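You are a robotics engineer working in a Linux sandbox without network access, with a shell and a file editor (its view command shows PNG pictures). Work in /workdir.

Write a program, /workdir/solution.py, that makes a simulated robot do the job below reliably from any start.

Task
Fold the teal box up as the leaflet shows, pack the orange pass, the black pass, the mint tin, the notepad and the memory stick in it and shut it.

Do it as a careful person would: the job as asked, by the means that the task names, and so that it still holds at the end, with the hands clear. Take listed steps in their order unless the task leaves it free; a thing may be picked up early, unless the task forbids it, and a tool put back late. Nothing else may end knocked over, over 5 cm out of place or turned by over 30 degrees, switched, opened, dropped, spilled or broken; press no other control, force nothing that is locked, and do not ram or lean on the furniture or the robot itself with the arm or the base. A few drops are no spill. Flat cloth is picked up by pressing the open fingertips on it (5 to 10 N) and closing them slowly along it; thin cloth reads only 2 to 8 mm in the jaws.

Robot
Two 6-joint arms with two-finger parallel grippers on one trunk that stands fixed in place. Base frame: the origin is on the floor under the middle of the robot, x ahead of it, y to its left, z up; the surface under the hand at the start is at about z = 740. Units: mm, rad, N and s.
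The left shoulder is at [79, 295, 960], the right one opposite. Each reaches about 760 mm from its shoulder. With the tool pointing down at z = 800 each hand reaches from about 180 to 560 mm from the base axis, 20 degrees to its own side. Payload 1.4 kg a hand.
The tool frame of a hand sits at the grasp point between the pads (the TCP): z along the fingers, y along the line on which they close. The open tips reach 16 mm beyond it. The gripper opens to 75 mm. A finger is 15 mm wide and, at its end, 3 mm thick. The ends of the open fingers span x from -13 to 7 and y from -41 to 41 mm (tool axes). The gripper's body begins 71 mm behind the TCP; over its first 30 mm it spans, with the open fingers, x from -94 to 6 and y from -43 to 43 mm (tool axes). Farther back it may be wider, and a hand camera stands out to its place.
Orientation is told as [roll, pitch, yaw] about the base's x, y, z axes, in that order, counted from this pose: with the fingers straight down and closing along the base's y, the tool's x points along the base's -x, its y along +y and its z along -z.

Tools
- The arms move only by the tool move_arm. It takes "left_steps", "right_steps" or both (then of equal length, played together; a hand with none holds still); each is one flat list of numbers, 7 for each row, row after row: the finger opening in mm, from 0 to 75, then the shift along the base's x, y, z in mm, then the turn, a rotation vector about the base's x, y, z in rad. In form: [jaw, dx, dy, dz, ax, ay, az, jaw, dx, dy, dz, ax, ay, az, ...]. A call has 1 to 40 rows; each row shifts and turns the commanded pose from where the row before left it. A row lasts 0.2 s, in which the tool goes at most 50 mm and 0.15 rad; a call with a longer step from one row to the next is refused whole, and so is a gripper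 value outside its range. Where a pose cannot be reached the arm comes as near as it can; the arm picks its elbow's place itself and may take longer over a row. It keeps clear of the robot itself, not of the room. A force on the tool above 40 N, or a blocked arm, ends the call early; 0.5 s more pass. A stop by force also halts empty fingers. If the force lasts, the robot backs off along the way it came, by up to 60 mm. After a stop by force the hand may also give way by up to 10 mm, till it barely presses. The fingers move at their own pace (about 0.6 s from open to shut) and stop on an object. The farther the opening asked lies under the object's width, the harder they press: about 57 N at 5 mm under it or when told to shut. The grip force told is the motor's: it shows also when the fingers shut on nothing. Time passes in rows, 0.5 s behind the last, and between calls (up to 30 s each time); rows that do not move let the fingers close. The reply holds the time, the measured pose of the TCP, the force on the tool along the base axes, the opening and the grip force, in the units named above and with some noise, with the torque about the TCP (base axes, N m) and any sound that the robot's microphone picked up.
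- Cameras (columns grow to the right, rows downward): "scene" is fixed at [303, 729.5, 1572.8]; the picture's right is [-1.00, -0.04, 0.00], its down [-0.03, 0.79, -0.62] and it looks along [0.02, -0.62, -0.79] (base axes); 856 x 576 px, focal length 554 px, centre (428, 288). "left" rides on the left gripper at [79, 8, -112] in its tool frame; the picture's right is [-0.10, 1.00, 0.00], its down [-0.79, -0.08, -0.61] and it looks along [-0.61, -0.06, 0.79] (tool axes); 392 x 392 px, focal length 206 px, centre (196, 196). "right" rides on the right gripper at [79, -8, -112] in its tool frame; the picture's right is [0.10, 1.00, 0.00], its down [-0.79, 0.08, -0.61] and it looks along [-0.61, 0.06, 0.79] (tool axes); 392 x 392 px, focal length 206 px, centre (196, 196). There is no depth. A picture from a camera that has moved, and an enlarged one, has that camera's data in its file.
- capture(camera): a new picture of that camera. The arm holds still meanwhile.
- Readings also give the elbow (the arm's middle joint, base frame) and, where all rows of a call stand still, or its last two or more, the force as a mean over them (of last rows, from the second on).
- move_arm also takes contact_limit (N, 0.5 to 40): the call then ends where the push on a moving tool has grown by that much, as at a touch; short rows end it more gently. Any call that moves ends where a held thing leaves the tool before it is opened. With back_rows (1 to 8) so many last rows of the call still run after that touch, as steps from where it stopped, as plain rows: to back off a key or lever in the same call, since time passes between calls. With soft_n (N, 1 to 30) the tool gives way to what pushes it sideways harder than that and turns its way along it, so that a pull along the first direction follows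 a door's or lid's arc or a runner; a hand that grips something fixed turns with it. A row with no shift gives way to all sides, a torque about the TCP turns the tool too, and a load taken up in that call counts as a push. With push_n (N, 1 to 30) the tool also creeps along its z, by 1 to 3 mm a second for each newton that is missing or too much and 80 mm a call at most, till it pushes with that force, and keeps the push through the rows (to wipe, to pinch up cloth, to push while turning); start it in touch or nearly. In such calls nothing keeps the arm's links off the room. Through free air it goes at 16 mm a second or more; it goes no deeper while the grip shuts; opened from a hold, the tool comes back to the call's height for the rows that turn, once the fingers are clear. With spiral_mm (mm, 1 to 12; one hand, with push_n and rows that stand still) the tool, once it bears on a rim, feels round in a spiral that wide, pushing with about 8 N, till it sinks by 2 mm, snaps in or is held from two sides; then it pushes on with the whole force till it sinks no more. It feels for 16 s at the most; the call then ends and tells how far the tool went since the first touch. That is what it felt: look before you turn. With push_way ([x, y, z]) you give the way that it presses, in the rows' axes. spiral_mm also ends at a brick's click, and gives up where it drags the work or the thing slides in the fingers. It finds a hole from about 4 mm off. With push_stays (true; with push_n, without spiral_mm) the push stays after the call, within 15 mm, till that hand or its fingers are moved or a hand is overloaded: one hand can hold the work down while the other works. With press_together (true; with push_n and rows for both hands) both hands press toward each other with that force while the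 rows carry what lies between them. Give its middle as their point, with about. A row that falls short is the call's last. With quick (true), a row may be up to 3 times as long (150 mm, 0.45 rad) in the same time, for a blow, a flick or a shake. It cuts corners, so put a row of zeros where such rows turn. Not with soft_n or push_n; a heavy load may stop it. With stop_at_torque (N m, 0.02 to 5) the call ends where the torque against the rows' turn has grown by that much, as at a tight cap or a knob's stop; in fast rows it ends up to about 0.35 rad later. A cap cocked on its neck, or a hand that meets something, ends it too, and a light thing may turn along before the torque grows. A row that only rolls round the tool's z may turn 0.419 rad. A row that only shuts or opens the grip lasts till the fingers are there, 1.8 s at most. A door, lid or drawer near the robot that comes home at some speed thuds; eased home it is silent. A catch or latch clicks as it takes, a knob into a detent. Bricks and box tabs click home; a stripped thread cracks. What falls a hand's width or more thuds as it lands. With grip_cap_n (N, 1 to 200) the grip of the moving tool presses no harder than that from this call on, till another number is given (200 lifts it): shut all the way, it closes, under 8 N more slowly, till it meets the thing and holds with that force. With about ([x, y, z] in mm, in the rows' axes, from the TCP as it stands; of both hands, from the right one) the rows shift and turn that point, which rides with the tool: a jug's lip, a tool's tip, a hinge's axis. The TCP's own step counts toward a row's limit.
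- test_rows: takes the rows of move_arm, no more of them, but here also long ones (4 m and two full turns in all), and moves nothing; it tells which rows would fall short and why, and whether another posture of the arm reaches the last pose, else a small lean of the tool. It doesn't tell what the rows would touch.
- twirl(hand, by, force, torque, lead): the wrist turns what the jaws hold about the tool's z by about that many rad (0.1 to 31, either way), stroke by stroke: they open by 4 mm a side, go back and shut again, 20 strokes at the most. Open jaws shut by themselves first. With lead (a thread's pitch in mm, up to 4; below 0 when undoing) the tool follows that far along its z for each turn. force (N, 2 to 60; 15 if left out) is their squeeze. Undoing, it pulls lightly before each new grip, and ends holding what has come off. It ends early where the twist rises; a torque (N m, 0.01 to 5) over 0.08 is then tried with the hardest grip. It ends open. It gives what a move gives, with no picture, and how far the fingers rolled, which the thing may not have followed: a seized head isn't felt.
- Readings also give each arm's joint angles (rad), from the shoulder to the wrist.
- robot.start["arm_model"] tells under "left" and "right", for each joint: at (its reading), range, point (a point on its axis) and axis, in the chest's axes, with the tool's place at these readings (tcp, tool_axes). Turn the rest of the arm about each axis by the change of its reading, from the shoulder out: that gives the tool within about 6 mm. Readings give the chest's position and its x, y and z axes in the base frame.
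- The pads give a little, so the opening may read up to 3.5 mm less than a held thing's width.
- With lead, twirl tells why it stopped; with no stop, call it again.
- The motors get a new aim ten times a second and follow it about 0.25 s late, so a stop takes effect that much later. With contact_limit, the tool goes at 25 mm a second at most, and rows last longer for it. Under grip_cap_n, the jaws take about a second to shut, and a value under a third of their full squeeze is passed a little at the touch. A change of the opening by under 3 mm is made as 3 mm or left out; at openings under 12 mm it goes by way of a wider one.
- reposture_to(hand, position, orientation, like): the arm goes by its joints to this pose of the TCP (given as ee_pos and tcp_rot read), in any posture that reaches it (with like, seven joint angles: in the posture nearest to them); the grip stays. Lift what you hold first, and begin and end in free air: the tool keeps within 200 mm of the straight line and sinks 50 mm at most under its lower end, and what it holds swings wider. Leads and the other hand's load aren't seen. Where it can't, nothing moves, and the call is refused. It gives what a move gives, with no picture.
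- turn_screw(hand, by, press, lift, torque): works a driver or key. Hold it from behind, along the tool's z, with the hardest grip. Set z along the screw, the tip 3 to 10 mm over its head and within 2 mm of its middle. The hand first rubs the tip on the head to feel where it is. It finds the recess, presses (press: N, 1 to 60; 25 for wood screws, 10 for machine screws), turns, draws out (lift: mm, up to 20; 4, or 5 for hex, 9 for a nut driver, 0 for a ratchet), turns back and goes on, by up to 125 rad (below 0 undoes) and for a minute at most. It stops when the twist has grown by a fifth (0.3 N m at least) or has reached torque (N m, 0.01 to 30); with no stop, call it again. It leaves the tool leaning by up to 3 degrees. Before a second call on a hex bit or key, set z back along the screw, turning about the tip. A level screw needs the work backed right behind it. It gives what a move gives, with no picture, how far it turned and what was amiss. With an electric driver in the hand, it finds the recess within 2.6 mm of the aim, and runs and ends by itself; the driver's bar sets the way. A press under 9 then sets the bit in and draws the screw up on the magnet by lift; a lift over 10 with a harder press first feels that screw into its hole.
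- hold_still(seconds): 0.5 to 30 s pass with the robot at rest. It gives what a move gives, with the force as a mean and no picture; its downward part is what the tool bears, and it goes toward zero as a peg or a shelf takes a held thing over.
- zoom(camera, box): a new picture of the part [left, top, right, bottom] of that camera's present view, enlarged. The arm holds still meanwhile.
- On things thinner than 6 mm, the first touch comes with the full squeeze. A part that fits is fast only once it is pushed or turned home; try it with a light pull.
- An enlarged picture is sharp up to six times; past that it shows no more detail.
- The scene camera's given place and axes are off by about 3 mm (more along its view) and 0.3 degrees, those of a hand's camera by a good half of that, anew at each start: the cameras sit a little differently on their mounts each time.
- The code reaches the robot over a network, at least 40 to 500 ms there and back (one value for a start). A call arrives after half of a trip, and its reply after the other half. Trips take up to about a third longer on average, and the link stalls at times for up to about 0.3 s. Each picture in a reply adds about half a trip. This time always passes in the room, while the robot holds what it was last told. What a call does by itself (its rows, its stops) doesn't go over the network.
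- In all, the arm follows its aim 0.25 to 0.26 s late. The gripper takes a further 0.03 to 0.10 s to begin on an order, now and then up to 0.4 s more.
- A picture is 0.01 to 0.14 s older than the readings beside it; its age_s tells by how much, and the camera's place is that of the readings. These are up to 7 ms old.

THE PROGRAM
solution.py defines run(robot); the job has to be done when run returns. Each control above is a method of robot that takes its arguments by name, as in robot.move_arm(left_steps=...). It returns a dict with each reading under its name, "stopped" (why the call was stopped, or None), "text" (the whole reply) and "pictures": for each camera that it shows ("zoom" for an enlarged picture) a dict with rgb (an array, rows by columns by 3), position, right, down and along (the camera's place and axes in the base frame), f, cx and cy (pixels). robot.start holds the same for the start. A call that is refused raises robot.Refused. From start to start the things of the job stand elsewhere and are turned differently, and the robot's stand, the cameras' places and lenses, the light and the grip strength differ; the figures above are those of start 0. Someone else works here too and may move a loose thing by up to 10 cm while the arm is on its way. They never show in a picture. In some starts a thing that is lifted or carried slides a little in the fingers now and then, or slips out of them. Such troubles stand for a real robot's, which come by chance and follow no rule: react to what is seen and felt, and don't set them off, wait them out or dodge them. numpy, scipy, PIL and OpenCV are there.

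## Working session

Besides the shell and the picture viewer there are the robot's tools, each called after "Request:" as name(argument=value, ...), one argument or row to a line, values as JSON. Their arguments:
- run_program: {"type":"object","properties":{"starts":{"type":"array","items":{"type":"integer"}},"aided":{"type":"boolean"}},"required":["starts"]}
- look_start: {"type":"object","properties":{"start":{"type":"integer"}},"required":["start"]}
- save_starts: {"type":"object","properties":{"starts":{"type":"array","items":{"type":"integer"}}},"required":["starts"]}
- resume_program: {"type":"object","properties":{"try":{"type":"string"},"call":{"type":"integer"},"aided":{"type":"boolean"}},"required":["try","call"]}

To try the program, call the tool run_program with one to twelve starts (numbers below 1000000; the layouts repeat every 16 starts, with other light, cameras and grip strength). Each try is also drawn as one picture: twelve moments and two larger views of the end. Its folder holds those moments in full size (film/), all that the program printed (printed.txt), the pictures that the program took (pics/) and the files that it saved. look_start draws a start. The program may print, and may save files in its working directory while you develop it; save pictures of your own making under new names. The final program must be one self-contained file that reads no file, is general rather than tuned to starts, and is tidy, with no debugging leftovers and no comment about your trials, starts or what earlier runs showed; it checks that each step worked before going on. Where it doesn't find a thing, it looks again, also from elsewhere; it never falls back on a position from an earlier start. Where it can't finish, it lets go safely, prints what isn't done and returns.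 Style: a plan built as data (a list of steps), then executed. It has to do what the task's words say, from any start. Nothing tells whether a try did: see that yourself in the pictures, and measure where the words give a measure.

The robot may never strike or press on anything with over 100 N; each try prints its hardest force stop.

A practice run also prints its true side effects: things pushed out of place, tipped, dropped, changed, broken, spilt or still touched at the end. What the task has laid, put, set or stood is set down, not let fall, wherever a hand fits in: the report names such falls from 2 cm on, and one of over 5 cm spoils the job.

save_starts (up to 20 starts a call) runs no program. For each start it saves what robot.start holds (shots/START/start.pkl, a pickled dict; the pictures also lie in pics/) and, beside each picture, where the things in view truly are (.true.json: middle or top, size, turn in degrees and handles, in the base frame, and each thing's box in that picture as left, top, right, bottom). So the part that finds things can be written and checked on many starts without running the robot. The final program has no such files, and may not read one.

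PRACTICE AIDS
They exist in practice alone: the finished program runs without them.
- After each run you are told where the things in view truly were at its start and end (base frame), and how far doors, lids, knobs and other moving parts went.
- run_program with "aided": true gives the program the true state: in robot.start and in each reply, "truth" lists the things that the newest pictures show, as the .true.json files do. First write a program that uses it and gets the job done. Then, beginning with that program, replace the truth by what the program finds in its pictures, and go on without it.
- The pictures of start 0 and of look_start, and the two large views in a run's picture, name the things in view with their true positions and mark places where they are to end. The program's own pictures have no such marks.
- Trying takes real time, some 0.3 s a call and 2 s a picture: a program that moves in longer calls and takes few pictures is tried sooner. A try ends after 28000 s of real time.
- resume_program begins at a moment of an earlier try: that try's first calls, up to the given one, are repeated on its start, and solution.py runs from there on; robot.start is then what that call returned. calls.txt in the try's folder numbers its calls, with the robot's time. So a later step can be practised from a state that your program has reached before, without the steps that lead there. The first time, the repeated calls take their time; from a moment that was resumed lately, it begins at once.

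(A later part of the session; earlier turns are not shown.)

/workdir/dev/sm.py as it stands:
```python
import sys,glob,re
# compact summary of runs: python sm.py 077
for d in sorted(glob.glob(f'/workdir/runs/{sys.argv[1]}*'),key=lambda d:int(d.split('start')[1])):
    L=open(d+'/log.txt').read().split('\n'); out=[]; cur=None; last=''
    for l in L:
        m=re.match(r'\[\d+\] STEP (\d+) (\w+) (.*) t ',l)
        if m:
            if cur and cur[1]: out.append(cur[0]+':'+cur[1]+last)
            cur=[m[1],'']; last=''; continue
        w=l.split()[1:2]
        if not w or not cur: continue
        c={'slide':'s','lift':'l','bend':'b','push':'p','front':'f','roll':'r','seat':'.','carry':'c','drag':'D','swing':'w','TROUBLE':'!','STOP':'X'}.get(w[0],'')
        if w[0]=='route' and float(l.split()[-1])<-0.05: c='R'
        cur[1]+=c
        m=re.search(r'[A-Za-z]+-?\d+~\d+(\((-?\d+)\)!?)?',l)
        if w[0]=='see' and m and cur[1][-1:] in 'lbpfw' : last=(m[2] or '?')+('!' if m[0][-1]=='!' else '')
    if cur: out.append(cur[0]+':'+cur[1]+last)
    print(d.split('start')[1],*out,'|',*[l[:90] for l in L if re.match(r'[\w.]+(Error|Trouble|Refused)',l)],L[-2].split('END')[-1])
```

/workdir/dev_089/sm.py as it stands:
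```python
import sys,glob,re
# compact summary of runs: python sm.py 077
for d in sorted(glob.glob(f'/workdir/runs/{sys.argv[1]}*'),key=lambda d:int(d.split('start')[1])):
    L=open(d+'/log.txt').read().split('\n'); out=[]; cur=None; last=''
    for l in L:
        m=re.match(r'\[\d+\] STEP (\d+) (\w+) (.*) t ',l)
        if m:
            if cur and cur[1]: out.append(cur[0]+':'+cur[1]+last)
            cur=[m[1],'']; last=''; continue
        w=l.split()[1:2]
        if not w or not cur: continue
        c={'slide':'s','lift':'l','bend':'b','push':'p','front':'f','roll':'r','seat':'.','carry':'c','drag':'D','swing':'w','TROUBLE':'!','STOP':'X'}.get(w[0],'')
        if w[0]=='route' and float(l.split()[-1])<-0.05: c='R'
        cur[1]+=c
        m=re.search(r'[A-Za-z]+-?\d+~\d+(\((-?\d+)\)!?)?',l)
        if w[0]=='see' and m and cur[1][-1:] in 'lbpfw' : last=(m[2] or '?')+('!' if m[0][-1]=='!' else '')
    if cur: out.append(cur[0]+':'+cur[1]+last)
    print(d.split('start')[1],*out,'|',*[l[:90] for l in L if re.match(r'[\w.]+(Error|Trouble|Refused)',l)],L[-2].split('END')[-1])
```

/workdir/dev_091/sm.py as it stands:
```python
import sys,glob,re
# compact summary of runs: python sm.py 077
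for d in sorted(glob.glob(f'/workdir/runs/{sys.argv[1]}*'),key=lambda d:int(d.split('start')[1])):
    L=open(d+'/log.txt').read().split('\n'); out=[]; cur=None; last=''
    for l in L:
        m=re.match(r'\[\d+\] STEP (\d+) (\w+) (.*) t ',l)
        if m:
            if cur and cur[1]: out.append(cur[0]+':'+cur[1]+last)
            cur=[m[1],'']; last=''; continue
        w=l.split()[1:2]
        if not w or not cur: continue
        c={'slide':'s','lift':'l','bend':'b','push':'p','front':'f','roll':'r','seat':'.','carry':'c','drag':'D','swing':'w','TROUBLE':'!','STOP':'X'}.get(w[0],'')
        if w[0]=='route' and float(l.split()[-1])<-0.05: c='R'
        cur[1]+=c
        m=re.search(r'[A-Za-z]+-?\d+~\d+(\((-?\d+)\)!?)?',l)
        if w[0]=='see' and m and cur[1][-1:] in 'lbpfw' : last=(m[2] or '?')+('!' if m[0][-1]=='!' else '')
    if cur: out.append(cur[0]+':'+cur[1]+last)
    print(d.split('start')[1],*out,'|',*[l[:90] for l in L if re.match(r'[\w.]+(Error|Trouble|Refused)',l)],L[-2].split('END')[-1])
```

Request:
run_program(
  starts=[80,81,82,83,84,85,86,88,90,92,94,95],
  aided=true,
)

```text
start 80: the program ran to its end; ended at 1448 s after 716 calls; force stops 0; side effects: none; picture: runs/101_start80/film.png
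truly, at the start (base frame, mm): teal box middle [365.0, -128.0, 741.0], turned -2.0 degrees; orange pass middle [271.0, -389.0, 748.0], turned -129.0 degrees; teal box inside top [365.0, -126.0, 743.0], turned -2.0 degrees; black pass middle [449.0, -418.0, 748.0], turned 164.0 degrees; mint tin middle [298.0, 353.0, 749.0], turned -4.0 degrees; notepad middle [403.0, 476.0, 749.0], turned -64.0 degrees; memory stick middle [384.0, 349.0, 749.0], turned 103.0 degrees; teal box left lid wing middle [252.0, 112.0, 741.0], turned to 0.0 degrees (shut 90.0, open 0.0); teal box lid middle [374.0, 104.0, 741.0], turned to 0.0 degrees (shut 90.0, open 0.0); teal box lid flap middle [379.0, 212.0, 741.0], turned to 0.0 degrees (shut 90.0, open 0.0); teal box left side middle [232.0, -122.0, 741.0], turned to 0.0 degrees (shut 90.0, open 0.0); teal box back wall middle [370.0, -9.0, 741.0], turned to -0.0 degrees (shut 90.0, open 0.0); teal box left back ear middle [237.0, -5.0, 741.0], turned to 0.0 degrees (shut 90.0, open 0.0); teal box left front ear middle [227.0, -239.0, 741.0], turned to -0.0 degrees (shut 90.0, open 0.0); teal box front wall middle [360.0, -246.0, 741.0], turned to -0.0 degrees (shut 90.0, open 0.0); teal box right lid wing middle [497.0, 102.0, 741.0], turned to 0.0 degrees (shut 90.0, open 0.0)
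truly, at the end (base frame, mm): green lanyard head middle [300.0, -789.0, 795.0], turned -90.0 degrees; teal box wall top middle [366.0, -144.0, 795.0], turned to 90.0 degrees (shut 90.0, open 0.0); teal box front wall middle [366.0, -147.0, 768.0], turned to 89.5 degrees (shut 90.0, open 0.0); teal box inner wall middle [366.0, -140.0, 768.0], turned to 89.2 degrees (shut 90.0, open 0.0); teal box lid flap middle [366.0, -136.0, 769.0], turned to 86.7 degrees (shut 90.0, open 0.0)
truly, parts that move: teal box left lid wing turns from 90 (shut) to 0 (open) degrees: 0 at the start, 0 to 157.2 on the way, 90.9 at the end; teal box lid turns from 90 (shut) to 0 (open) degrees: 0 at the start, -1.8 to 93.3 on the way, 93.1 at the end; teal box lid flap turns from 90 (shut) to 0 (open) degrees: 0 at the start, 0 to 135.7 on the way, 86.7 at the end; teal box left side turns from 90 (shut) to 0 (open) degrees: 0 at the start, 0 to 160.3 on the way, 90.1 at the end; teal box back wall turns from 90 (shut) to 0 (open) degrees: -0 at the start, -0.1 to 12.7 on the way, 12.7 at the end; teal box left back ear turns from 90 (shut) to 0 (open) degrees: 0 at the start, -76.5 to 156.7 on the way, 93 at the end; teal box left front ear turns from 90 (shut) to 0 (open) degrees: -0 at the start, -76.6 to 138.9 on the way, 89.6 at the end; teal box front wall turns from 90 (shut) to 0 (open) degrees: -0 at the start, -0.1 to 90.5 on the way, 89.5 at the end

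start 81: the program ran to its end; ended at 1323 s after 653 calls; force stops 0; side effects: none; picture: runs/101_start81/film.png
truly, at the start (base frame, mm): teal box middle [402.0, -4.0, 741.0], turned -7.0 degrees; orange pass middle [357.0, -342.0, 748.0], turned 148.0 degrees; teal box inside top [402.0, -2.0, 743.0], turned -7.0 degrees; black pass middle [553.0, -266.0, 748.0], turned 24.0 degrees; mint tin middle [296.0, 429.0, 749.0], turned -62.0 degrees; notepad middle [418.0, 425.0, 749.0], turned 90.0 degrees; memory stick middle [639.0, 374.0, 749.0], turned -112.0 degrees; teal box left back ear middle [285.0, 130.0, 741.0], turned to 0.0 degrees (shut 90.0, open 0.0); teal box left lid wing middle [310.0, 245.0, 741.0], turned to 0.0 degrees (shut 90.0, open 0.0); teal box back wall middle [417.0, 113.0, 741.0], turned to -0.0 degrees (shut 90.0, open 0.0); green lanyard head middle [300.0, -689.0, 795.0], turned -90.0 degrees; teal box lid middle [432.0, 225.0, 741.0], turned to 0.0 degrees (shut 90.0, open 0.0); teal box left side middle [270.0, 13.0, 741.0], turned to 0.0 degrees (shut 90.0, open 0.0); teal box inner wall middle [379.0, -180.0, 741.0], turned to -0.0 degrees (shut 90.0, open 0.0); teal box lid flap middle [446.0, 333.0, 741.0], turned to 0.0 degrees (shut 90.0, open 0.0); teal box wall top middle [383.0, -151.0, 741.0], turned to -0.0 degrees (shut 90.0, open 0.0)
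truly, at the end (base frame, mm): teal box middle [358.0, -10.0, 741.0], turned -11.0 degrees; green lanyard head middle [300.0, -689.0, 795.0], turned -90.0 degrees; long lanyard rest middle [291.0, -765.0, 765.0], turned -90.0 degrees; teal box wall top middle [341.0, -97.0, 795.0], turned to 90.2 degrees (shut 90.0, open 0.0); teal box front wall middle [340.0, -100.0, 768.0], turned to 89.5 degrees (shut 90.0, open 0.0); teal box inner wall middle [342.0, -93.0, 768.0], turned to 89.0 degrees (shut 90.0, open 0.0); teal box lid flap middle [343.0, -88.0, 767.0], turned to 85.9 degrees (shut 90.0, open 0.0)
truly, parts that move: teal box left back ear turns from 90 (shut) to 0 (open) degrees: 0 at the start, -76 to 160.8 on the way, 90.8 at the end; teal box left lid wing turns from 90 (shut) to 0 (open) degrees: 0 at the start, 0 to 154.7 on the way, 90.9 at the end; teal box back wall turns from 90 (shut) to 0 (open) degrees: -0 at the start, -0 to 88.1 on the way, 87.8 at the end; teal box lid turns from 90 (shut) to 0 (open) degrees: 0 at the start, -1.6 to 94.1 on the way, 93.9 at the end; teal box left side turns from 90 (shut) to 0 (open) degrees: 0 at the start, 0 to 160.2 on the way, 90.6 at the end; teal box inner wall turns from 90 (shut) to 0 (open) degrees: -0 at the start, -4.8 to 110 on the way, 89 at the end; teal box lid flap turns from 90 (shut) to 0 (open) degrees: 0 at the start, 0 to 133.9 on the way, 85.9 at the end; teal box wall top turns from 90 (shut) to 0 (open) degrees: -0 at the start, -0 to 98.9 on the way, 90.2 at the end

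start 82: the program ran to its end; ended at 1527 s after 762 calls; force stops 0; side effects: none; picture: runs/101_start82/film.png
truly, at the start (base frame, mm): teal box middle [419.0, -103.0, 741.0], turned -3.0 degrees; orange pass middle [321.0, -409.0, 748.0], turned 29.0 degrees; teal box inside top [419.0, -102.0, 743.0], turned -3.0 degrees; black pass middle [567.0, -400.0, 748.0], turned 39.0 degrees; mint tin middle [531.0, 318.0, 749.0], turned 171.0 degrees; notepad middle [352.0, 313.0, 749.0], turned 52.0 degrees; memory stick middle [613.0, 414.0, 749.0], turned 155.0 degrees; teal box front wall middle [413.0, -222.0, 741.0], turned to -0.0 degrees (shut 90.0, open 0.0); teal box left front ear middle [280.0, -214.0, 741.0], turned to -0.0 degrees (shut 90.0, open 0.0); teal box wall top middle [411.0, -251.0, 741.0], turned to -0.0 degrees (shut 90.0, open 0.0); teal box left side middle [286.0, -97.0, 741.0], turned to 0.0 degrees (shut 90.0, open 0.0); teal box inner wall middle [410.0, -281.0, 741.0], turned to -0.0 degrees (shut 90.0, open 0.0); teal box right front ear middle [545.0, -228.0, 741.0], turned to -0.0 degrees (shut 90.0, open 0.0); teal box back wall middle [425.0, 15.0, 741.0], turned to -0.0 degrees (shut 90.0, open 0.0); teal box left back ear middle [292.0, 21.0, 741.0], turned to 0.0 degrees (shut 90.0, open 0.0); teal box right side middle [552.0, -110.0, 741.0], turned to 0.0 degrees (shut 90.0, open 0.0)
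truly, at the end (base frame, mm): teal box middle [360.0, -67.0, 741.0], turned -8.0 degrees; teal box wall top middle [348.0, -155.0, 795.0], turned to 90.2 degrees (shut 90.0, open 0.0); green lanyard head middle [350.0, -789.0, 795.0], turned -90.0 degrees; teal box front wall middle [347.0, -158.0, 768.0], turned to 89.5 degrees (shut 90.0, open 0.0); teal box inner wall middle [348.0, -151.0, 768.0], turned to 89.1 degrees (shut 90.0, open 0.0); teal box lid flap middle [349.0, -147.0, 771.0], turned to 87.0 degrees (shut 90.0, open 0.0); pass sleeve middle [250.0, -861.0, 784.0], turned -90.0 degrees
truly, parts that move: teal box front wall turns from 90 (shut) to 0 (open) degrees: -0 at the start, -0.1 to 90.6 on the way, 89.5 at the end; teal box left front ear turns from 90 (shut) to 0 (open) degrees: -0 at the start, -73.3 to 142.8 on the way, 89.6 at the end; teal box wall top turns from 90 (shut) to 0 (open) degrees: -0 at the start, -0 to 104.3 on the way, 90.2 at the end; teal box left side turns from 90 (shut) to 0 (open) degrees: 0 at the start, 0 to 160.2 on the way, 90.6 at the end; teal box inner wall turns from 90 (shut) to 0 (open) degrees: -0 at the start, -2.4 to 110.5 on the way, 89.1 at the end; teal box right front ear turns from 90 (shut) to 0 (open) degrees: -0 at the start, -39.1 to 148.2 on the way, 89.6 at the end; teal box back wall turns from 90 (shut) to 0 (open) degrees: -0 at the start, -0.1 to 90.5 on the way, 87.7 at the end; teal box left back ear turns from 90 (shut) to 0 (open) degrees: 0 at the start, -76 to 153.2 on the way, 90.7 at the end

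start 83: the program ran to its end; ended at 1396 s after 693 calls; force stops 0; side effects: none; picture: runs/101_start83/film.png
truly, at the start (base frame, mm): teal box middle [374.0, -178.0, 741.0], turned 15.0 degrees; orange pass middle [288.0, -488.0, 748.0], turned 118.0 degrees; teal box inside top [374.0, -176.0, 743.0], turned 15.0 degrees; black pass middle [593.0, -508.0, 748.0], turned 126.0 degrees; mint tin middle [272.0, 257.0, 749.0], turned 60.0 degrees; notepad middle [374.0, 344.0, 749.0], turned 155.0 degrees; memory stick middle [613.0, 230.0, 749.0], turned 9.0 degrees; teal box left side middle [245.0, -211.0, 741.0], turned to 0.0 degrees (shut 90.0, open 0.0); teal box front wall middle [404.0, -292.0, 741.0], turned to -0.0 degrees (shut 90.0, open 0.0); teal box left front ear middle [275.0, -325.0, 741.0], turned to -0.0 degrees (shut 90.0, open 0.0); teal box wall top middle [412.0, -321.0, 741.0], turned to -0.0 degrees (shut 90.0, open 0.0); teal box inner wall middle [419.0, -349.0, 741.0], turned to -0.0 degrees (shut 90.0, open 0.0); teal box back wall middle [344.0, -63.0, 741.0], turned to -0.0 degrees (shut 90.0, open 0.0); teal box left back ear middle [216.0, -98.0, 741.0], turned to 0.0 degrees (shut 90.0, open 0.0); teal box lid flap middle [288.0, 151.0, 741.0], turned to 0.0 degrees (shut 90.0, open 0.0); teal box right side middle [503.0, -144.0, 741.0], turned to 0.0 degrees (shut 90.0, open 0.0)
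truly, at the end (base frame, mm): teal box wall top middle [369.0, -163.0, 795.0], turned to 89.8 degrees (shut 90.0, open 0.0); teal box front wall middle [369.0, -167.0, 768.0], turned to 89.5 degrees (shut 90.0, open 0.0); teal box inner wall middle [370.0, -159.0, 768.0], turned to 89.5 degrees (shut 90.0, open 0.0); teal box lid flap middle [370.0, -155.0, 766.0], turned to 85.8 degrees (shut 90.0, open 0.0)
truly, parts that move: teal box left side turns from 90 (shut) to 0 (open) degrees: 0 at the start, 0 to 160.5 on the way, 90.6 at the end; teal box front wall turns from 90 (shut) to 0 (open) degrees: -0 at the start, -0.1 to 90.5 on the way, 89.5 at the end; teal box left front ear turns from 90 (shut) to 0 (open) degrees: -0 at the start, -77.1 to 139.6 on the way, 89.6 at the end; teal box wall top turns from 90 (shut) to 0 (open) degrees: -0 at the start, -0 to 98.3 on the way, 89.8 at the end; teal box inner wall turns from 90 (shut) to 0 (open) degrees: -0 at the start, -0.1 to 109.9 on the way, 89.5 at the end; teal box back wall turns from 90 (shut) to 0 (open) degrees: -0 at the start, -0.1 to 13.7 on the way, 13.7 at the end; teal box left back ear turns from 90 (shut) to 0 (open) degrees: 0 at the start, -77 to 153 on the way, 90.7 at the end; teal box lid flap turns from 90 (shut) to 0 (open) degrees: 0 at the start, 0 to 139 on the way, 85.8 at the end

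start 84: the program ran to its end; ended at 1770 s after 794 calls; force stops 0; side effects: none; picture: runs/101_start84/film.png
truly, at the start (base frame, mm): teal box middle [522.0, -85.0, 741.0], turned 32.0 degrees; orange pass middle [418.0, -334.0, 748.0], turned 51.0 degrees; teal box inside top [521.0, -84.0, 743.0], turned 32.0 degrees; black pass middle [631.0, -383.0, 748.0], turned 0.0 degrees; mint tin middle [536.0, 287.0, 749.0], turned -44.0 degrees; notepad middle [651.0, 494.0, 749.0], turned -43.0 degrees; memory stick middle [446.0, 491.0, 749.0], turned 15.0 degrees; teal box lid flap middle [344.0, 204.0, 741.0], turned to 0.0 degrees (shut 90.0, open 0.0); teal box lid middle [401.0, 112.0, 741.0], turned to -0.0 degrees (shut 90.0, open 0.0); teal box left lid wing middle [294.0, 51.0, 741.0], turned to 0.0 degrees (shut 90.0, open 0.0); teal box right lid wing middle [503.0, 179.0, 741.0], turned to 0.0 degrees (shut 90.0, open 0.0); teal box back wall middle [460.0, 16.0, 741.0], turned to -0.0 degrees (shut 90.0, open 0.0); teal box left front ear middle [470.0, -255.0, 741.0], turned to -0.0 degrees (shut 90.0, open 0.0); teal box left back ear middle [347.0, -55.0, 741.0], turned to 0.0 degrees (shut 90.0, open 0.0); teal box right back ear middle [574.0, 85.0, 741.0], turned to 0.0 degrees (shut 90.0, open 0.0); teal box left side middle [408.0, -155.0, 741.0], turned to 0.0 degrees (shut 90.0, open 0.0)
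truly, at the end (base frame, mm): teal box middle [398.0, -10.0, 741.0], turned -17.0 degrees; green lanyard head middle [450.0, -739.0, 795.0], turned -90.0 degrees; pass sleeve middle [350.0, -811.0, 784.0], turned -90.0 degrees; teal box wall top middle [372.0, -94.0, 795.0], turned to 88.6 degrees (shut 90.0, open 0.0); teal box front wall middle [371.0, -97.0, 768.0], turned to 89.5 degrees (shut 90.0, open 0.0)
truly, parts that move: teal box lid flap turns from 90 (shut) to 0 (open) degrees: 0 at the start, 0 to 135.3 on the way, 87 at the end; teal box lid turns from 90 (shut) to 0 (open) degrees: -0 at the start, -1.7 to 93.1 on the way, 92.9 at the end; teal box left lid wing turns from 90 (shut) to 0 (open) degrees: 0 at the start, 0 to 147.7 on the way, 88.1 at the end; teal box right lid wing turns from 90 (shut) to 0 (open) degrees: 0 at the start, 0 to 156.7 on the way, 93.3 at the end; teal box back wall turns from 90 (shut) to 0 (open) degrees: -0 at the start, -0.1 to 12.8 on the way, 12.4 at the end; teal box left front ear turns from 90 (shut) to 0 (open) degrees: -0 at the start, -77.1 to 144.6 on the way, 89.6 at the end; teal box left back ear turns from 90 (shut) to 0 (open) degrees: 0 at the start, -77 to 156.6 on the way, 92.9 at the end; teal box right back ear turns from 90 (shut) to 0 (open) degrees: 0 at the start, -76.3 to 166.1 on the way, 98.9 at the end

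start 85: the program ran to its end; ended at 1534 s after 708 calls; force stops 0; side effects: none; picture: runs/101_start85/film.png
truly, at the start (base frame, mm): teal box middle [357.0, -60.0, 741.0], turned 4.0 degrees; orange pass middle [246.0, -398.0, 748.0], turned 159.0 degrees; teal box inside top [357.0, -59.0, 743.0], turned 4.0 degrees; black pass middle [498.0, -349.0, 748.0], turned 16.0 degrees; mint tin middle [267.0, 475.0, 749.0], turned -72.0 degrees; notepad middle [470.0, 320.0, 749.0], turned 128.0 degrees; memory stick middle [345.0, 509.0, 749.0], turned 81.0 degrees; teal box lid middle [343.0, 170.0, 741.0], turned to 0.0 degrees (shut 90.0, open 0.0); teal box lid flap middle [336.0, 279.0, 741.0], turned to 0.0 degrees (shut 90.0, open 0.0); teal box left lid wing middle [220.0, 166.0, 741.0], turned to 0.0 degrees (shut 90.0, open 0.0); teal box right lid wing middle [465.0, 182.0, 741.0], turned to 0.0 degrees (shut 90.0, open 0.0); teal box back wall middle [350.0, 58.0, 741.0], turned to -0.0 degrees (shut 90.0, open 0.0); teal box left back ear middle [217.0, 48.0, 741.0], turned to 0.0 degrees (shut 90.0, open 0.0); teal box right back ear middle [483.0, 65.0, 741.0], turned to 0.0 degrees (shut 90.0, open 0.0); teal box inner wall middle [369.0, -238.0, 741.0], turned to -0.0 degrees (shut 90.0, open 0.0); green lanyard head middle [250.0, -739.0, 795.0], turned -90.0 degrees
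truly, at the end (base frame, mm): green lanyard head middle [250.0, -739.0, 795.0], turned -90.0 degrees; teal box wall top middle [400.0, -146.0, 794.0], turned to 90.9 degrees (shut 90.0, open 0.0); teal box front wall middle [400.0, -149.0, 768.0], turned to 89.5 degrees (shut 90.0, open 0.0); teal box inner wall middle [400.0, -142.0, 768.0], turned to 88.4 degrees (shut 90.0, open 0.0); teal box lid flap middle [400.0, -138.0, 766.0], turned to 85.8 degrees (shut 90.0, open 0.0); pass sleeve middle [150.0, -811.0, 784.0], turned -90.0 degrees; long lanyard rest middle [241.0, -815.0, 765.0], turned -90.0 degrees
truly, parts that move: teal box lid turns from 90 (shut) to 0 (open) degrees: 0 at the start, -1.7 to 94.1 on the way, 94.1 at the end; teal box lid flap turns from 90 (shut) to 0 (open) degrees: 0 at the start, 0 to 132.4 on the way, 85.8 at the end; teal box left lid wing turns from 90 (shut) to 0 (open) degrees: 0 at the start, 0 to 153.5 on the way, 90.2 at the end; teal box right lid wing turns from 90 (shut) to 0 (open) degrees: 0 at the start, 0 to 152.6 on the way, 90.9 at the end; teal box back wall turns from 90 (shut) to 0 (open) degrees: -0 at the start, -0.1 to 88.5 on the way, 88 at the end; teal box left back ear turns from 90 (shut) to 0 (open) degrees: 0 at the start, -76.8 to 158.7 on the way, 92.1 at the end; teal box right back ear turns from 90 (shut) to 0 (open) degrees: 0 at the start, -77.2 to 171.5 on the way, 100.1 at the end; teal box inner wall turns from 90 (shut) to 0 (open) degrees: -0 at the start, -4.7 to 107.6 on the way, 88.4 at the end

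start 86: the program ran to its end; ended at 1550 s after 806 calls; force stops 0; side effects: none; picture: runs/101_start86/film.png
truly, at the start (base frame, mm): teal box middle [509.0, 59.0, 741.0], turned 13.0 degrees; orange pass middle [446.0, -266.0, 748.0], turned 48.0 degrees; teal box inside top [508.0, 60.0, 743.0], turned 13.0 degrees; black pass middle [682.0, -235.0, 748.0], turned -95.0 degrees; mint tin middle [541.0, 587.0, 749.0], turned -12.0 degrees; notepad middle [449.0, 536.0, 749.0], turned -7.0 degrees; memory stick middle [704.0, 374.0, 749.0], turned 113.0 degrees; teal box left lid wing middle [336.0, 259.0, 741.0], turned to 0.0 degrees (shut 90.0, open 0.0); teal box left back ear middle [352.0, 143.0, 741.0], turned to 0.0 degrees (shut 90.0, open 0.0); teal box lid middle [456.0, 284.0, 741.0], turned to 0.0 degrees (shut 90.0, open 0.0); teal box lid flap middle [431.0, 389.0, 741.0], turned to 0.0 degrees (shut 90.0, open 0.0); teal box back wall middle [482.0, 174.0, 741.0], turned to -0.0 degrees (shut 90.0, open 0.0); green lanyard head middle [450.0, -689.0, 795.0], turned -90.0 degrees; teal box left side middle [379.0, 28.0, 741.0], turned to 0.0 degrees (shut 90.0, open 0.0); teal box right lid wing middle [575.0, 315.0, 741.0], turned to 0.0 degrees (shut 90.0, open 0.0); pass sleeve middle [350.0, -761.0, 784.0], turned -90.0 degrees
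truly, at the end (base frame, mm): teal box middle [395.0, -7.0, 741.0], turned -19.0 degrees; green lanyard head middle [450.0, -689.0, 795.0], turned -90.0 degrees; pass sleeve middle [350.0, -761.0, 784.0], turned -90.0 degrees; long lanyard rest middle [441.0, -765.0, 765.0], turned -90.0 degrees; teal box left back ear middle [350.0, 100.0, 768.0], turned to 93.1 degrees (shut 90.0, open 0.0); teal box wall top middle [366.0, -90.0, 795.0], turned to 89.9 degrees (shut 90.0, open 0.0)
truly, parts that move: teal box left lid wing turns from 90 (shut) to 0 (open) degrees: 0 at the start, 0 to 155 on the way, 91 at the end; teal box left back ear turns from 90 (shut) to 0 (open) degrees: 0 at the start, -78 to 157.2 on the way, 93.1 at the end; teal box lid turns from 90 (shut) to 0 (open) degrees: 0 at the start, -1.5 to 94 on the way, 93.8 at the end; teal box lid flap turns from 90 (shut) to 0 (open) degrees: 0 at the start, 0 to 134.8 on the way, 86 at the end; teal box back wall turns from 90 (shut) to 0 (open) degrees: -0 at the start, -0.1 to 88.2 on the way, 88.1 at the end; teal box left side turns from 90 (shut) to 0 (open) degrees: 0 at the start, 0 to 160.8 on the way, 90.3 at the end; teal box right lid wing turns from 90 (shut) to 0 (open) degrees: 0 at the start, 0 to 153.5 on the way, 91.3 at the end; teal box left front ear turns from 90 (shut) to 0 (open) degrees: -0 at the start, -78 to 138.1 on the way, 89.6 at the end

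start 88: the program ran to its end; ended at 1507 s after 677 calls; force stops 0; side effects: none; picture: runs/101_start88/film.png
truly, at the start (base frame, mm): teal box middle [386.0, -141.0, 741.0], turned -8.0 degrees; orange pass middle [384.0, -517.0, 748.0], turned -167.0 degrees; teal box inside top [386.0, -140.0, 743.0], turned -8.0 degrees; black pass middle [596.0, -453.0, 748.0], turned 81.0 degrees; mint tin middle [267.0, 304.0, 749.0], turned 138.0 degrees; notepad middle [480.0, 345.0, 749.0], turned -95.0 degrees; memory stick middle [617.0, 251.0, 749.0], turned -170.0 degrees; teal box left side middle [254.0, -122.0, 741.0], turned to 0.0 degrees (shut 90.0, open 0.0); teal box left front ear middle [237.0, -239.0, 741.0], turned to -0.0 degrees (shut 90.0, open 0.0); teal box front wall middle [369.0, -258.0, 741.0], turned to -0.0 degrees (shut 90.0, open 0.0); teal box left back ear middle [271.0, -6.0, 741.0], turned to 0.0 degrees (shut 90.0, open 0.0); teal box wall top middle [364.0, -288.0, 741.0], turned to -0.0 degrees (shut 90.0, open 0.0); teal box back wall middle [402.0, -24.0, 741.0], turned to -0.0 degrees (shut 90.0, open 0.0); teal box inner wall middle [360.0, -317.0, 741.0], turned to -0.0 degrees (shut 90.0, open 0.0); teal box right side middle [517.0, -160.0, 741.0], turned to 0.0 degrees (shut 90.0, open 0.0); teal box right front ear middle [500.0, -277.0, 741.0], turned to -0.0 degrees (shut 90.0, open 0.0)
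truly, at the end (base frame, mm): teal box wall top middle [355.0, -156.0, 795.0], turned to 90.2 degrees (shut 90.0, open 0.0); teal box front wall middle [355.0, -159.0, 768.0], turned to 89.5 degrees (shut 90.0, open 0.0); teal box inner wall middle [356.0, -152.0, 768.0], turned to 89.0 degrees (shut 90.0, open 0.0); teal box lid flap middle [356.0, -148.0, 767.0], turned to 86.1 degrees (shut 90.0, open 0.0); green lanyard head middle [300.0, -839.0, 795.0], turned -90.0 degrees
truly, parts that move: teal box left side turns from 90 (shut) to 0 (open) degrees: 0 at the start, 0 to 160.5 on the way, 90.6 at the end; teal box left front ear turns from 90 (shut) to 0 (open) degrees: -0 at the start, -72.7 to 139.6 on the way, 89.6 at the end; teal box front wall turns from 90 (shut) to 0 (open) degrees: -0 at the start, -0.1 to 90.5 on the way, 89.5 at the end; teal box left back ear turns from 90 (shut) to 0 (open) degrees: 0 at the start, -77 to 153.8 on the way, 91.2 at the end; teal box wall top turns from 90 (shut) to 0 (open) degrees: -0 at the start, -0 to 106.2 on the way, 90.2 at the end; teal box back wall turns from 90 (shut) to 0 (open) degrees: -0 at the start, -0.1 to 88.3 on the way, 88.1 at the end; teal box inner wall turns from 90 (shut) to 0 (open) degrees: -0 at the start, -0 to 109.5 on the way, 89 at the end; teal box right side turns from 90 (shut) to 0 (open) degrees: 0 at the start, 0 to 160.4 on the way, 90.6 at the end

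start 90: the program ran to its end; ended at 1395 s after 724 calls; force stops 0; side effects: none; picture: runs/101_start90/film.png
truly, at the start (base frame, mm): teal box middle [425.0, 141.0, 741.0], turned 143.0 degrees; orange pass middle [414.0, -241.0, 748.0], turned -172.0 degrees; teal box inside top [424.0, 139.0, 743.0], turned 143.0 degrees; black pass middle [616.0, -221.0, 748.0], turned -101.0 degrees; mint tin middle [332.0, 510.0, 749.0], turned -69.0 degrees; notepad middle [540.0, 431.0, 749.0], turned -12.0 degrees; memory stick middle [427.0, 521.0, 749.0], turned 106.0 degrees; teal box lid flap middle [219.0, -129.0, 741.0], turned to 0.0 degrees (shut 90.0, open 0.0); teal box left lid wing middle [381.0, -120.0, 741.0], turned to 0.0 degrees (shut 90.0, open 0.0); teal box lid middle [285.0, -43.0, 741.0], turned to -0.0 degrees (shut 90.0, open 0.0); teal box right front ear middle [391.0, 315.0, 741.0], turned to 0.0 degrees (shut 90.0, open 0.0); teal box left back ear middle [460.0, -33.0, 741.0], turned to 0.0 degrees (shut 90.0, open 0.0); teal box right side middle [319.0, 222.0, 741.0], turned to 0.0 degrees (shut 90.0, open 0.0); long lanyard rest middle [341.0, -765.0, 765.0], turned -90.0 degrees
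truly, at the end (base frame, mm): teal box middle [353.0, 98.0, 741.0], turned 169.0 degrees; teal box inside top [353.0, 96.0, 743.0], turned 169.0 degrees; green lanyard head middle [350.0, -689.0, 795.0], turned -90.0 degrees; pass sleeve middle [250.0, -761.0, 784.0], turned -90.0 degrees; teal box wall top middle [370.0, 185.0, 794.0], turned to 90.6 degrees (shut 90.0, open 0.0); teal box front wall middle [370.0, 188.0, 768.0], turned to 89.5 degrees (shut 90.0, open 0.0); teal box inner wall middle [369.0, 181.0, 768.0], turned to 88.6 degrees (shut 90.0, open 0.0); teal box lid flap middle [368.0, 177.0, 768.0], turned to 86.3 degrees (shut 90.0, open 0.0); long lanyard rest middle [341.0, -765.0, 765.0], turned -90.0 degrees; teal box right side middle [249.0, 118.0, 768.0], turned to 90.6 degrees (shut 90.0, open 0.0); teal box right lid wing middle [253.0, 113.0, 771.0], turned to 91.3 degrees (shut 90.0, open 0.0); teal box lid middle [352.0, 91.0, 792.0], turned to 93.5 degrees (shut 90.0, open 0.0)
truly, parts that move: teal box lid flap turns from 90 (shut) to 0 (open) degrees: 0 at the start, 0 to 130.8 on the way, 86.3 at the end; teal box left lid wing turns from 90 (shut) to 0 (open) degrees: 0 at the start, 0 to 157.5 on the way, 90.9 at the end; teal box lid turns from 90 (shut) to 0 (open) degrees: -0 at the start, -2.1 to 93.5 on the way, 93.5 at the end; teal box right front ear turns from 90 (shut) to 0 (open) degrees: 0 at the start, -72.7 to 138.5 on the way, 89.6 at the end; teal box left back ear turns from 90 (shut) to 0 (open) degrees: 0 at the start, -74.6 to 167.8 on the way, 92.1 at the end; teal box right side turns from 90 (shut) to 0 (open) degrees: 0 at the start, 0 to 159.8 on the way, 90.6 at the end; teal box inner wall turns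 from 90 (shut) to 0 (open) degrees: -0 at the start, -0 to 110.1 on the way, 88.6 at the end; teal box wall top turns from 90 (shut) to 0 (open) degrees: -0 at the start, -0 to 104.4 on the way, 90.6 at the end

start 92: the program ran to its end; ended at 1378 s after 699 calls; force stops 0; side effects: none; picture: runs/101_start92/film.png
truly, at the start (base frame, mm): teal box middle [425.0, -112.0, 741.0], turned -9.0 degrees; orange pass middle [271.0, -417.0, 748.0], turned 86.0 degrees; teal box inside top [425.0, -110.0, 743.0], turned -9.0 degrees; black pass middle [406.0, -477.0, 748.0], turned 1.0 degrees; mint tin middle [298.0, 270.0, 749.0], turned -152.0 degrees; notepad middle [304.0, 451.0, 749.0], turned 174.0 degrees; memory stick middle [446.0, 350.0, 749.0], turned 137.0 degrees; teal box left lid wing middle [339.0, 139.0, 741.0], turned to 0.0 degrees (shut 90.0, open 0.0); teal box left back ear middle [311.0, 24.0, 741.0], turned to 0.0 degrees (shut 90.0, open 0.0); teal box lid middle [460.0, 117.0, 741.0], turned to 0.0 degrees (shut 90.0, open 0.0); teal box back wall middle [443.0, 5.0, 741.0], turned to -0.0 degrees (shut 90.0, open 0.0); teal box left side middle [293.0, -92.0, 741.0], turned to 0.0 degrees (shut 90.0, open 0.0); teal box left front ear middle [275.0, -208.0, 741.0], turned to -0.0 degrees (shut 90.0, open 0.0); teal box lid flap middle [476.0, 224.0, 741.0], turned to 0.0 degrees (shut 90.0, open 0.0); teal box front wall middle [407.0, -229.0, 741.0], turned to -0.0 degrees (shut 90.0, open 0.0); teal box wall top middle [402.0, -258.0, 741.0], turned to -0.0 degrees (shut 90.0, open 0.0)
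truly, at the end (base frame, mm): green lanyard head middle [300.0, -789.0, 795.0], turned -90.0 degrees; teal box wall top middle [361.0, -155.0, 795.0], turned to 90.2 degrees (shut 90.0, open 0.0); teal box front wall middle [361.0, -158.0, 768.0], turned to 89.5 degrees (shut 90.0, open 0.0); teal box inner wall middle [361.0, -151.0, 768.0], turned to 89.0 degrees (shut 90.0, open 0.0); teal box lid flap middle [361.0, -147.0, 766.0], turned to 85.7 degrees (shut 90.0, open 0.0)
truly, parts that move: teal box left lid wing turns from 90 (shut) to 0 (open) degrees: 0 at the start, 0 to 161.6 on the way, 90.8 at the end; teal box left back ear turns from 90 (shut) to 0 (open) degrees: 0 at the start, -76.5 to 154.9 on the way, 91.9 at the end; teal box lid turns from 90 (shut) to 0 (open) degrees: 0 at the start, -1.7 to 94.2 on the way, 94.2 at the end; teal box back wall turns from 90 (shut) to 0 (open) degrees: -0 at the start, -0.1 to 88 on the way, 88 at the end; teal box left side turns from 90 (shut) to 0 (open) degrees: 0 at the start, 0 to 160.3 on the way, 90.1 at the end; teal box left front ear turns from 90 (shut) to 0 (open) degrees: -0 at the start, -76.5 to 143.2 on the way, 89.6 at the end; teal box lid flap turns from 90 (shut) to 0 (open) degrees: 0 at the start, 0 to 135.9 on the way, 85.7 at the end; teal box front wall turns from 90 (shut) to 0 (open) degrees: -0 at the start, -0.1 to 90.5 on the way, 89.5 at the end

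start 94: the program ran to its end; ended at 1663 s after 889 calls; force stops 0; side effects: none; picture: runs/101_start94/film.png
truly, at the start (base frame, mm): teal box middle [454.0, 42.0, 741.0], turned -10.0 degrees; orange pass middle [347.0, -234.0, 748.0], turned 11.0 degrees; teal box inside top [454.0, 44.0, 743.0], turned -10.0 degrees; black pass middle [705.0, -250.0, 748.0], turned 34.0 degrees; mint tin middle [535.0, 450.0, 749.0], turned -5.0 degrees; notepad middle [545.0, 578.0, 749.0], turned 167.0 degrees; memory stick middle [340.0, 483.0, 749.0], turned -162.0 degrees; teal box left front ear middle [303.0, -51.0, 741.0], turned to -0.0 degrees (shut 90.0, open 0.0); teal box left back ear middle [343.0, 181.0, 741.0], turned to 0.0 degrees (shut 90.0, open 0.0); teal box left side middle [323.0, 65.0, 741.0], turned to 0.0 degrees (shut 90.0, open 0.0); teal box left lid wing middle [374.0, 295.0, 741.0], turned to 0.0 degrees (shut 90.0, open 0.0); teal box back wall middle [474.0, 159.0, 741.0], turned to -0.0 degrees (shut 90.0, open 0.0); teal box front wall middle [434.0, -74.0, 741.0], turned to -0.0 degrees (shut 90.0, open 0.0); teal box lid middle [494.0, 270.0, 741.0], turned to 0.0 degrees (shut 90.0, open 0.0); teal box wall top middle [428.0, -104.0, 741.0], turned to -0.0 degrees (shut 90.0, open 0.0); teal box inner wall middle [423.0, -133.0, 741.0], turned to -0.0 degrees (shut 90.0, open 0.0)
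truly, at the end (base frame, mm): teal box middle [360.0, -49.0, 741.0], turned -14.0 degrees; green lanyard head middle [350.0, -689.0, 795.0], turned -90.0 degrees; pass sleeve middle [250.0, -761.0, 784.0], turned -90.0 degrees; long lanyard rest middle [341.0, -765.0, 765.0], turned -90.0 degrees; teal box wall top middle [338.0, -135.0, 795.0], turned to 90.2 degrees (shut 90.0, open 0.0); teal box front wall middle [337.0, -138.0, 768.0], turned to 89.5 degrees (shut 90.0, open 0.0); teal box inner wall middle [338.0, -131.0, 768.0], turned to 89.0 degrees (shut 90.0, open 0.0); teal box lid flap middle [340.0, -127.0, 770.0], turned to 86.8 degrees (shut 90.0, open 0.0)
truly, parts that move: teal box left front ear turns from 90 (shut) to 0 (open) degrees: -0 at the start, -75.8 to 140.4 on the way, 89.6 at the end; teal box left back ear turns from 90 (shut) to 0 (open) degrees: 0 at the start, -75.7 to 155.8 on the way, 92.4 at the end; teal box left side turns from 90 (shut) to 0 (open) degrees: 0 at the start, 0 to 160.1 on the way, 90.6 at the end; teal box left lid wing turns from 90 (shut) to 0 (open) degrees: 0 at the start, 0 to 156.4 on the way, 89.7 at the end; teal box back wall turns from 90 (shut) to 0 (open) degrees: -0 at the start, -0.1 to 89 on the way, 87.8 at the end; teal box front wall turns from 90 (shut) to 0 (open) degrees: -0 at the start, -0.1 to 90.5 on the way, 89.5 at the end; teal box lid turns from 90 (shut) to 0 (open) degrees: 0 at the start, -1.7 to 93.2 on the way, 93 at the end; teal box wall top turns from 90 (shut) to 0 (open) degrees: -0 at the start, -0 to 100.6 on the way, 90.2 at the end

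start 95: the program ran to its end; ended at 1362 s after 708 calls; force stops 0; side effects: none; picture: runs/101_start95/film.png
truly, at the start (base frame, mm): teal box middle [404.0, -71.0, 741.0], turned -7.0 degrees; orange pass middle [318.0, -452.0, 748.0], turned -157.0 degrees; teal box inside top [404.0, -69.0, 743.0], turned -7.0 degrees; black pass middle [483.0, -365.0, 748.0], turned -114.0 degrees; mint tin middle [320.0, 340.0, 749.0], turned 106.0 degrees; notepad middle [356.0, 465.0, 749.0], turned 93.0 degrees; memory stick middle [400.0, 377.0, 749.0], turned -58.0 degrees; teal box left back ear middle [287.0, 63.0, 741.0], turned to 0.0 degrees (shut 90.0, open 0.0); teal box left lid wing middle [312.0, 178.0, 741.0], turned to 0.0 degrees (shut 90.0, open 0.0); teal box lid middle [433.0, 159.0, 741.0], turned to 0.0 degrees (shut 90.0, open 0.0); teal box back wall middle [419.0, 47.0, 741.0], turned to -0.0 degrees (shut 90.0, open 0.0); teal box left side middle [271.0, -53.0, 741.0], turned to 0.0 degrees (shut 90.0, open 0.0); teal box lid flap middle [448.0, 266.0, 741.0], turned to 0.0 degrees (shut 90.0, open 0.0); green lanyard head middle [300.0, -789.0, 795.0], turned -90.0 degrees; teal box inner wall middle [381.0, -247.0, 741.0], turned to -0.0 degrees (shut 90.0, open 0.0); teal box right lid wing middle [556.0, 146.0, 741.0], turned to 0.0 degrees (shut 90.0, open 0.0)
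truly, at the end (base frame, mm): teal box middle [371.0, -40.0, 741.0], turned 1.0 degrees; green lanyard head middle [300.0, -789.0, 795.0], turned -90.0 degrees; teal box wall top middle [372.0, -128.0, 795.0], turned to 90.3 degrees (shut 90.0, open 0.0); teal box front wall middle [372.0, -132.0, 768.0], turned to 89.5 degrees (shut 90.0, open 0.0); teal box inner wall middle [372.0, -125.0, 768.0], turned to 88.9 degrees (shut 90.0, open 0.0); teal box lid flap middle [372.0, -120.0, 766.0], turned to 86.0 degrees (shut 90.0, open 0.0); pass sleeve middle [200.0, -861.0, 784.0], turned -90.0 degrees
truly, parts that move: teal box left back ear turns from 90 (shut) to 0 (open) degrees: 0 at the start, -70.8 to 152.7 on the way, 90.3 at the end; teal box left lid wing turns from 90 (shut) to 0 (open) degrees: 0 at the start, 0 to 158.6 on the way, 90.8 at the end; teal box lid turns from 90 (shut) to 0 (open) degrees: 0 at the start, -1.7 to 93.9 on the way, 93.9 at the end; teal box back wall turns from 90 (shut) to 0 (open) degrees: -0 at the start, -0.1 to 12.6 on the way, 12.6 at the end; teal box left side turns from 90 (shut) to 0 (open) degrees: 0 at the start, 0 to 158.5 on the way, 90.5 at the end; teal box lid flap turns from 90 (shut) to 0 (open) degrees: 0 at the start, 0 to 131.3 on the way, 86 at the end; teal box inner wall turns from 90 (shut) to 0 (open) degrees: -0 at the start, -1 to 101.1 on the way, 88.9 at the end; teal box right lid wing turns from 90 (shut) to 0 (open) degrees: 0 at the start, 0 to 159.1 on the way, 94.8 at the end
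```

```bash
cd /workdir/dev; rm -rf ../dev_101; mkdir ../dev_101; cp *.py *.sh py ../dev_101/; python sm.py 101 | cut -c1-260; cd ..; for d in runs/101_*; do echo "== $d $(awk '/STEP 19/,/STEP 20/' $d/log.txt | grep -E " roll" | head -1 | cut -c7-70) n=$(awk '/STEP 19/,/STEP 20/' $d/log.txt | grep -c ' roll') seats=$(awk '/STEP 19/,/STEP 20/' $d/log.txt | grep -c ' seat')"; awk '/STEP 36/,0' $d/log.txt | grep -E "tuck|more" | sed -n '2p;6,12p' | cut -c1-150; tail -2 $d/log.txt | cut -c1-150; done
```

```text
80 5:ll55 6:p-42 7:cslll66 8:p-44 9:sp-24 10:p94 11:sp-31 12:p101 13:sslllll54 18:f44 19:sr.. 20:llb91 21:sllb94 22:llb80 25:s 26:c 27:c 28:c 29:c 30:c 36:w? |  cpu 57 clock 1447.7
81 4:c 5:sll58 6:p-44 7:sll52 8:p-43 9:p-23 10:p96 11:sp-35 12:p99 13:slll50 18:f45 19:r... 20:sllb93 21:llb92 22:llb79 26:c 27:c 28:c 29:c 30:c 36:w182 |  cpu 53 clock 1323.2
82 4:c 5:sll68 6:p-20 7:sll53 8:p-42 9:sp-24 10:p92 11:sp-16 12:p102 13:lll52 18:f41 19:r... 20:lllb92 21:sllllb96 22:llb78 25:s 26:c 27:c 28:c 29:c 30:c!c 36:w180 |  cpu 60 clock 1526.7
83 1:D 4:c 5:ll58 6:p-41 7:sll49 8:p-44 9:sp-22 10:sp91 11:sp-22 12:p102 13:slll52 18:f43 19:r.. 20:lllb95 21:ssllb94 22:llb82 25:s 26:c 27:c 28:Dc 29:c 30:c 36:w? |  cpu 55 clock 1396.1
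84 1:c 3:c 5:csslll58 6:p-42 7:sllll56 8:p-44 9:p-22 10:p94 11:sssp-23 12:p99 13:lll48 18:f43 19:r... 20:lllb94 21:cssslllb88 22:llb80 26:c 27:c 28:c 29:c 30:c 36:w? |  cpu 61 clock 1769.8
85 5:csll57 6:p-44 7:sssll57 8:p-44 9:sp-25 10:p95 11:ssp-24 12:p103 13:sllll57 18:f43 19:r.. 20:llb91 21:sllb92 22:llb78 26:c 27:cc 28:c 29:c 30:c 36:w182 |  cpu 58 clock 1533.7
86 1:DD 2:c 4:Dc 5:cslll54 6:p-43 7:slll59 8:p-44 9:p-23 10:p94 11:ssp-43 12:p100 13:sslll49 18:f41 19:sr.. 20:lllb92 21:ssllb92 22:llb80! 26:c 27:Dc 28:c 29:c 30:c 36:w? |  cpu 63 clock 1550.4
88 1:D 4:c 5:ll56 6:p-44 7:sll56 8:p-41 9:sp-23 10:p92 11:ssp-26 12:p101 13:slll59 18:f46 19:r.. 20:llb95 21:sllb95 22:llb79 25:s 26:c 27:c 28:c 29:c 30:c 36:w182 |  cpu 55 clock 1506.5
90 1:D 5:ll55 6:p-41 7:ssll53 8:sp-41 9:p-22 10:p100 11:sp-24 12:p94 13:slll58 18:f46 19:r.. 20:sllb92 21:sllb94 22:llllb77 25:cs 26:c 27:c 28:c 29:c 30:c 36:w181 |  cpu 59 clock 1394.6
92 5:sll57 6:p-44 7:sll56 8:p-44 9:p-22 10:p92 11:csp-22 12:p100 13:sllll55 18:f43 19:sr.. 20:lllb93 21:slllb96 22:llb81 25:s 26:c 27:c 28:c 29:c 30:c 36:w? |  cpu 55 clock 1377.9
94 1:DD 3:c 5:sll68 6:p-44 7:csssll55 8:p-43 9:p-20 10:p93 11:sssp-44 12:p101 13:sscsllll52 18:f42 19:sr.. 20:lllb94 21:sllllllb93 22:llb77 25:s 26:cc 27:c 28:c 29:c 30:c 32:c 36:w? |  cpu 77 clock 1663.1
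95 5:sll52 6:p-43 7:ssll54 8:p-40 9:sp-21 10:p91 11:sp-26 12:p103 13:lllllll69 18:f42 19:r. 20:lllb95 21:slllb95 22:llb78 25:s 26:c 27:c 28:c 29:c 30:c 36:w? |  cpu 58 clock 1362.0
== runs/101_start80   roll 36.8 88.7 97.0 47.2 [-0.  1. -9.] n=1 seats=2
[702]   tuck [366.0, -60.0] t0 Lid69 Lw91 Rw91 Fl110 T90 [-0.  3.  1.] [ 1. -2. -3.]
[714]  see lrs 413/553 361,-60,0 e1,0,0 l-1,5,1 r2,-4,1 B179~0 B94~1 Lid85~1(93)!
[716] END cpu 57 clock 1447.7
== runs/101_start81   roll 37.4 90.5 98.4 44.6 [-3. -2. -9.] n=1 seats=3
[637]   tuck [358.0, -12.0] t0 Lid65 Lw91 Rw93 Fl112 T90 [ 2.  5. -1.] [-2. -2.  1.]
[651]  see lrsl 397/507 358,-8,-11 e1,1,0 l2,3,-2 r0,-3,1 l1,-1,1 B180~1(182) B90~0(88) Lid90~1(94) Fl91~3(86)
[653] END cpu 53 clock 1323.2
== runs/101_start82   roll 37.2 90.1 98.1 47.8 [ 2.  3. -6.] n=1 seats=3
[744]   tuck [359.0, -71.0] t0 B87 Lid71 Lw91 Rw91 Fl110 T90 [-1.  1.  2.] [ 1. -2.  1.]
[760]  see lrsrr 378/560 354,-66,-8 e1,-1,-1 l1,7,0 r0,-4,0 r1,-1,2 r0,-1,2 B180~1(180) B89~1(88) Lid91~1(93)
[762] END cpu 60 clock 1526.7
== runs/101_start83   roll 36.9 90.5 98.3 49.3 [ 1.  1. -3.] n=1 seats=2
[679]   tuck [381.0, -76.0] t0 Lid66 Lw91 Rw94 Fl109 T90 [1. 4. 0.] [ 2. -2.  2.]
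[691]  see lrs 457/577 385,-75,-8 e1,0,0 l-1,6,0 r3,-4,1 B180~0 B96~2 Lid83~2(94)! Fl91~3(86)
[693] END cpu 55 clock 1396.1
== runs/101_start84   roll 35.9 90.5 97.7 43.6 [ 3. -1. -9.] n=1 seats=3
[780]   tuck [398.0, -10.0] t0 Lid69 Lw88 Rw93 Fl96 T89 [-0.  1.  1.] [-3. -5. -5.]
[792]  see lrs 373/483 398,-6,-18 e1,2,0 l2,3,-1 r-1,-3,0 B180~0 B91~0 Lid90~1(93)
[794] END cpu 61 clock 1769.8
== runs/101_start85   roll 37.4 90.5 98.5 43.1 [ -0.   1. -11.] n=1 seats=2
[692]   tuck [400.0, -59.0] t0 Lid68 Lw90 Rw91 Fl117 T91 [1. 1. 1.] [ 2. -4. -4.]
[706]  see lrsr 470/600 396,-63,-1 e1,-1,0 l-2,4,2 r1,-5,0 r2,1,0 B180~1(182) B91~1(88) Lid90~1(94) Fl91~3(86)
[708] END cpu 58 clock 1533.7
== runs/101_start86   roll 37.1 90.4 96.9 47.0 [-2. -1. -7.] n=1 seats=2
[792]   tuck [395.0, -7.0] t0 Lid67 Lw91 Rw91 Fl103 T90 [-1.  1.  0.] [-3.  0. -4.]
[804]  see lrs 317/445 398,-8,-19 e2,2,0 l1,2,-1 r-1,-3,1 B180~1 B90~1 Lid90~1(94)
[806] END cpu 63 clock 1550.4
== runs/101_start88   roll 37.2 90.5 98.4 48.7 [ 2.  3. -4.] n=1 seats=2
[661]   tuck [368.0, -70.0] t0 Lid67 Lw90 Rw95 Fl112 T90 [4. 2. 3.] [ 2. -1.  2.]
[675]  see lrsr 516/657 366,-72,-9 e1,-1,0 l-1,8,1 r1,-5,1 r2,-1,0 B179~0(182) B92~1(88) Lid88~1(94)
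[677] END cpu 55 clock 1506.5
== runs/101_start90   roll 36.2 90.5 98.0 53.0 [-0. -1.  1.] n=1 seats=2
[706]   tuck [353.0, 99.0] t0 Lid70 Lw91 Fl109 T91 [ 1. -0.  3.] [2. 1. 5.]
[723]  see lrslr 479/652 350,99,170 e1,0,0 l1,4,0 r1,-5,-2 l0,-1,2 r-2,0,3 B180~1(181) B89~0(88) Lid91~1(94)
[724] END cpu 59 clock 1394.6
== runs/101_start92   roll 36.7 88.9 97.3 50.6 [-0.  2. -5.] n=1 seats=2
[685]   tuck [363.0, -68.0] t0 Lid66 Lw91 Rw92 Fl109 T90 [-1. -1.  2.] [ 0. -1. -4.]
[697]  see lrs 398/512 364,-67,-2 e2,0,0 l-1,4,2 r1,-4,1 B180~2 B91~1 Lid89~3(94) Fl91~3(86)
[699] END cpu 55 clock 1377.9
== runs/101_start94   roll 35.1 90.5 98.2 54.2 [ 1.  1. -2.] n=1 seats=2
[875]   tuck [359.0, -51.0] t0 Lid66 Lw90 Rw94 Fl109 T90 [3. 0. 3.] [ 5. -1.  2.]
[887]  see lrs 354/491 360,-50,-14 e1,2,0 l1,3,-1 r0,-4,1 B180~0 B89~0 Lid91~0(93)
[889] END cpu 77 clock 1663.1
== runs/101_start95   roll 37.0 90.5 98.5 43.3 [ 4.  1. -8.] n=1 seats=1
[694]   tuck [371.0, -43.0] t0 Lid71 Lw91 Rw95 Fl104 T90 [2. 1. 2.] [ 3. -1. -2.]
[706]  see lrs 377/507 367,-35,1 e1,-1,0 l-1,7,1 r2,-4,0 B180~2 B94~1 Lid86~3(94)
[708] END cpu 58 clock 1362.0
```

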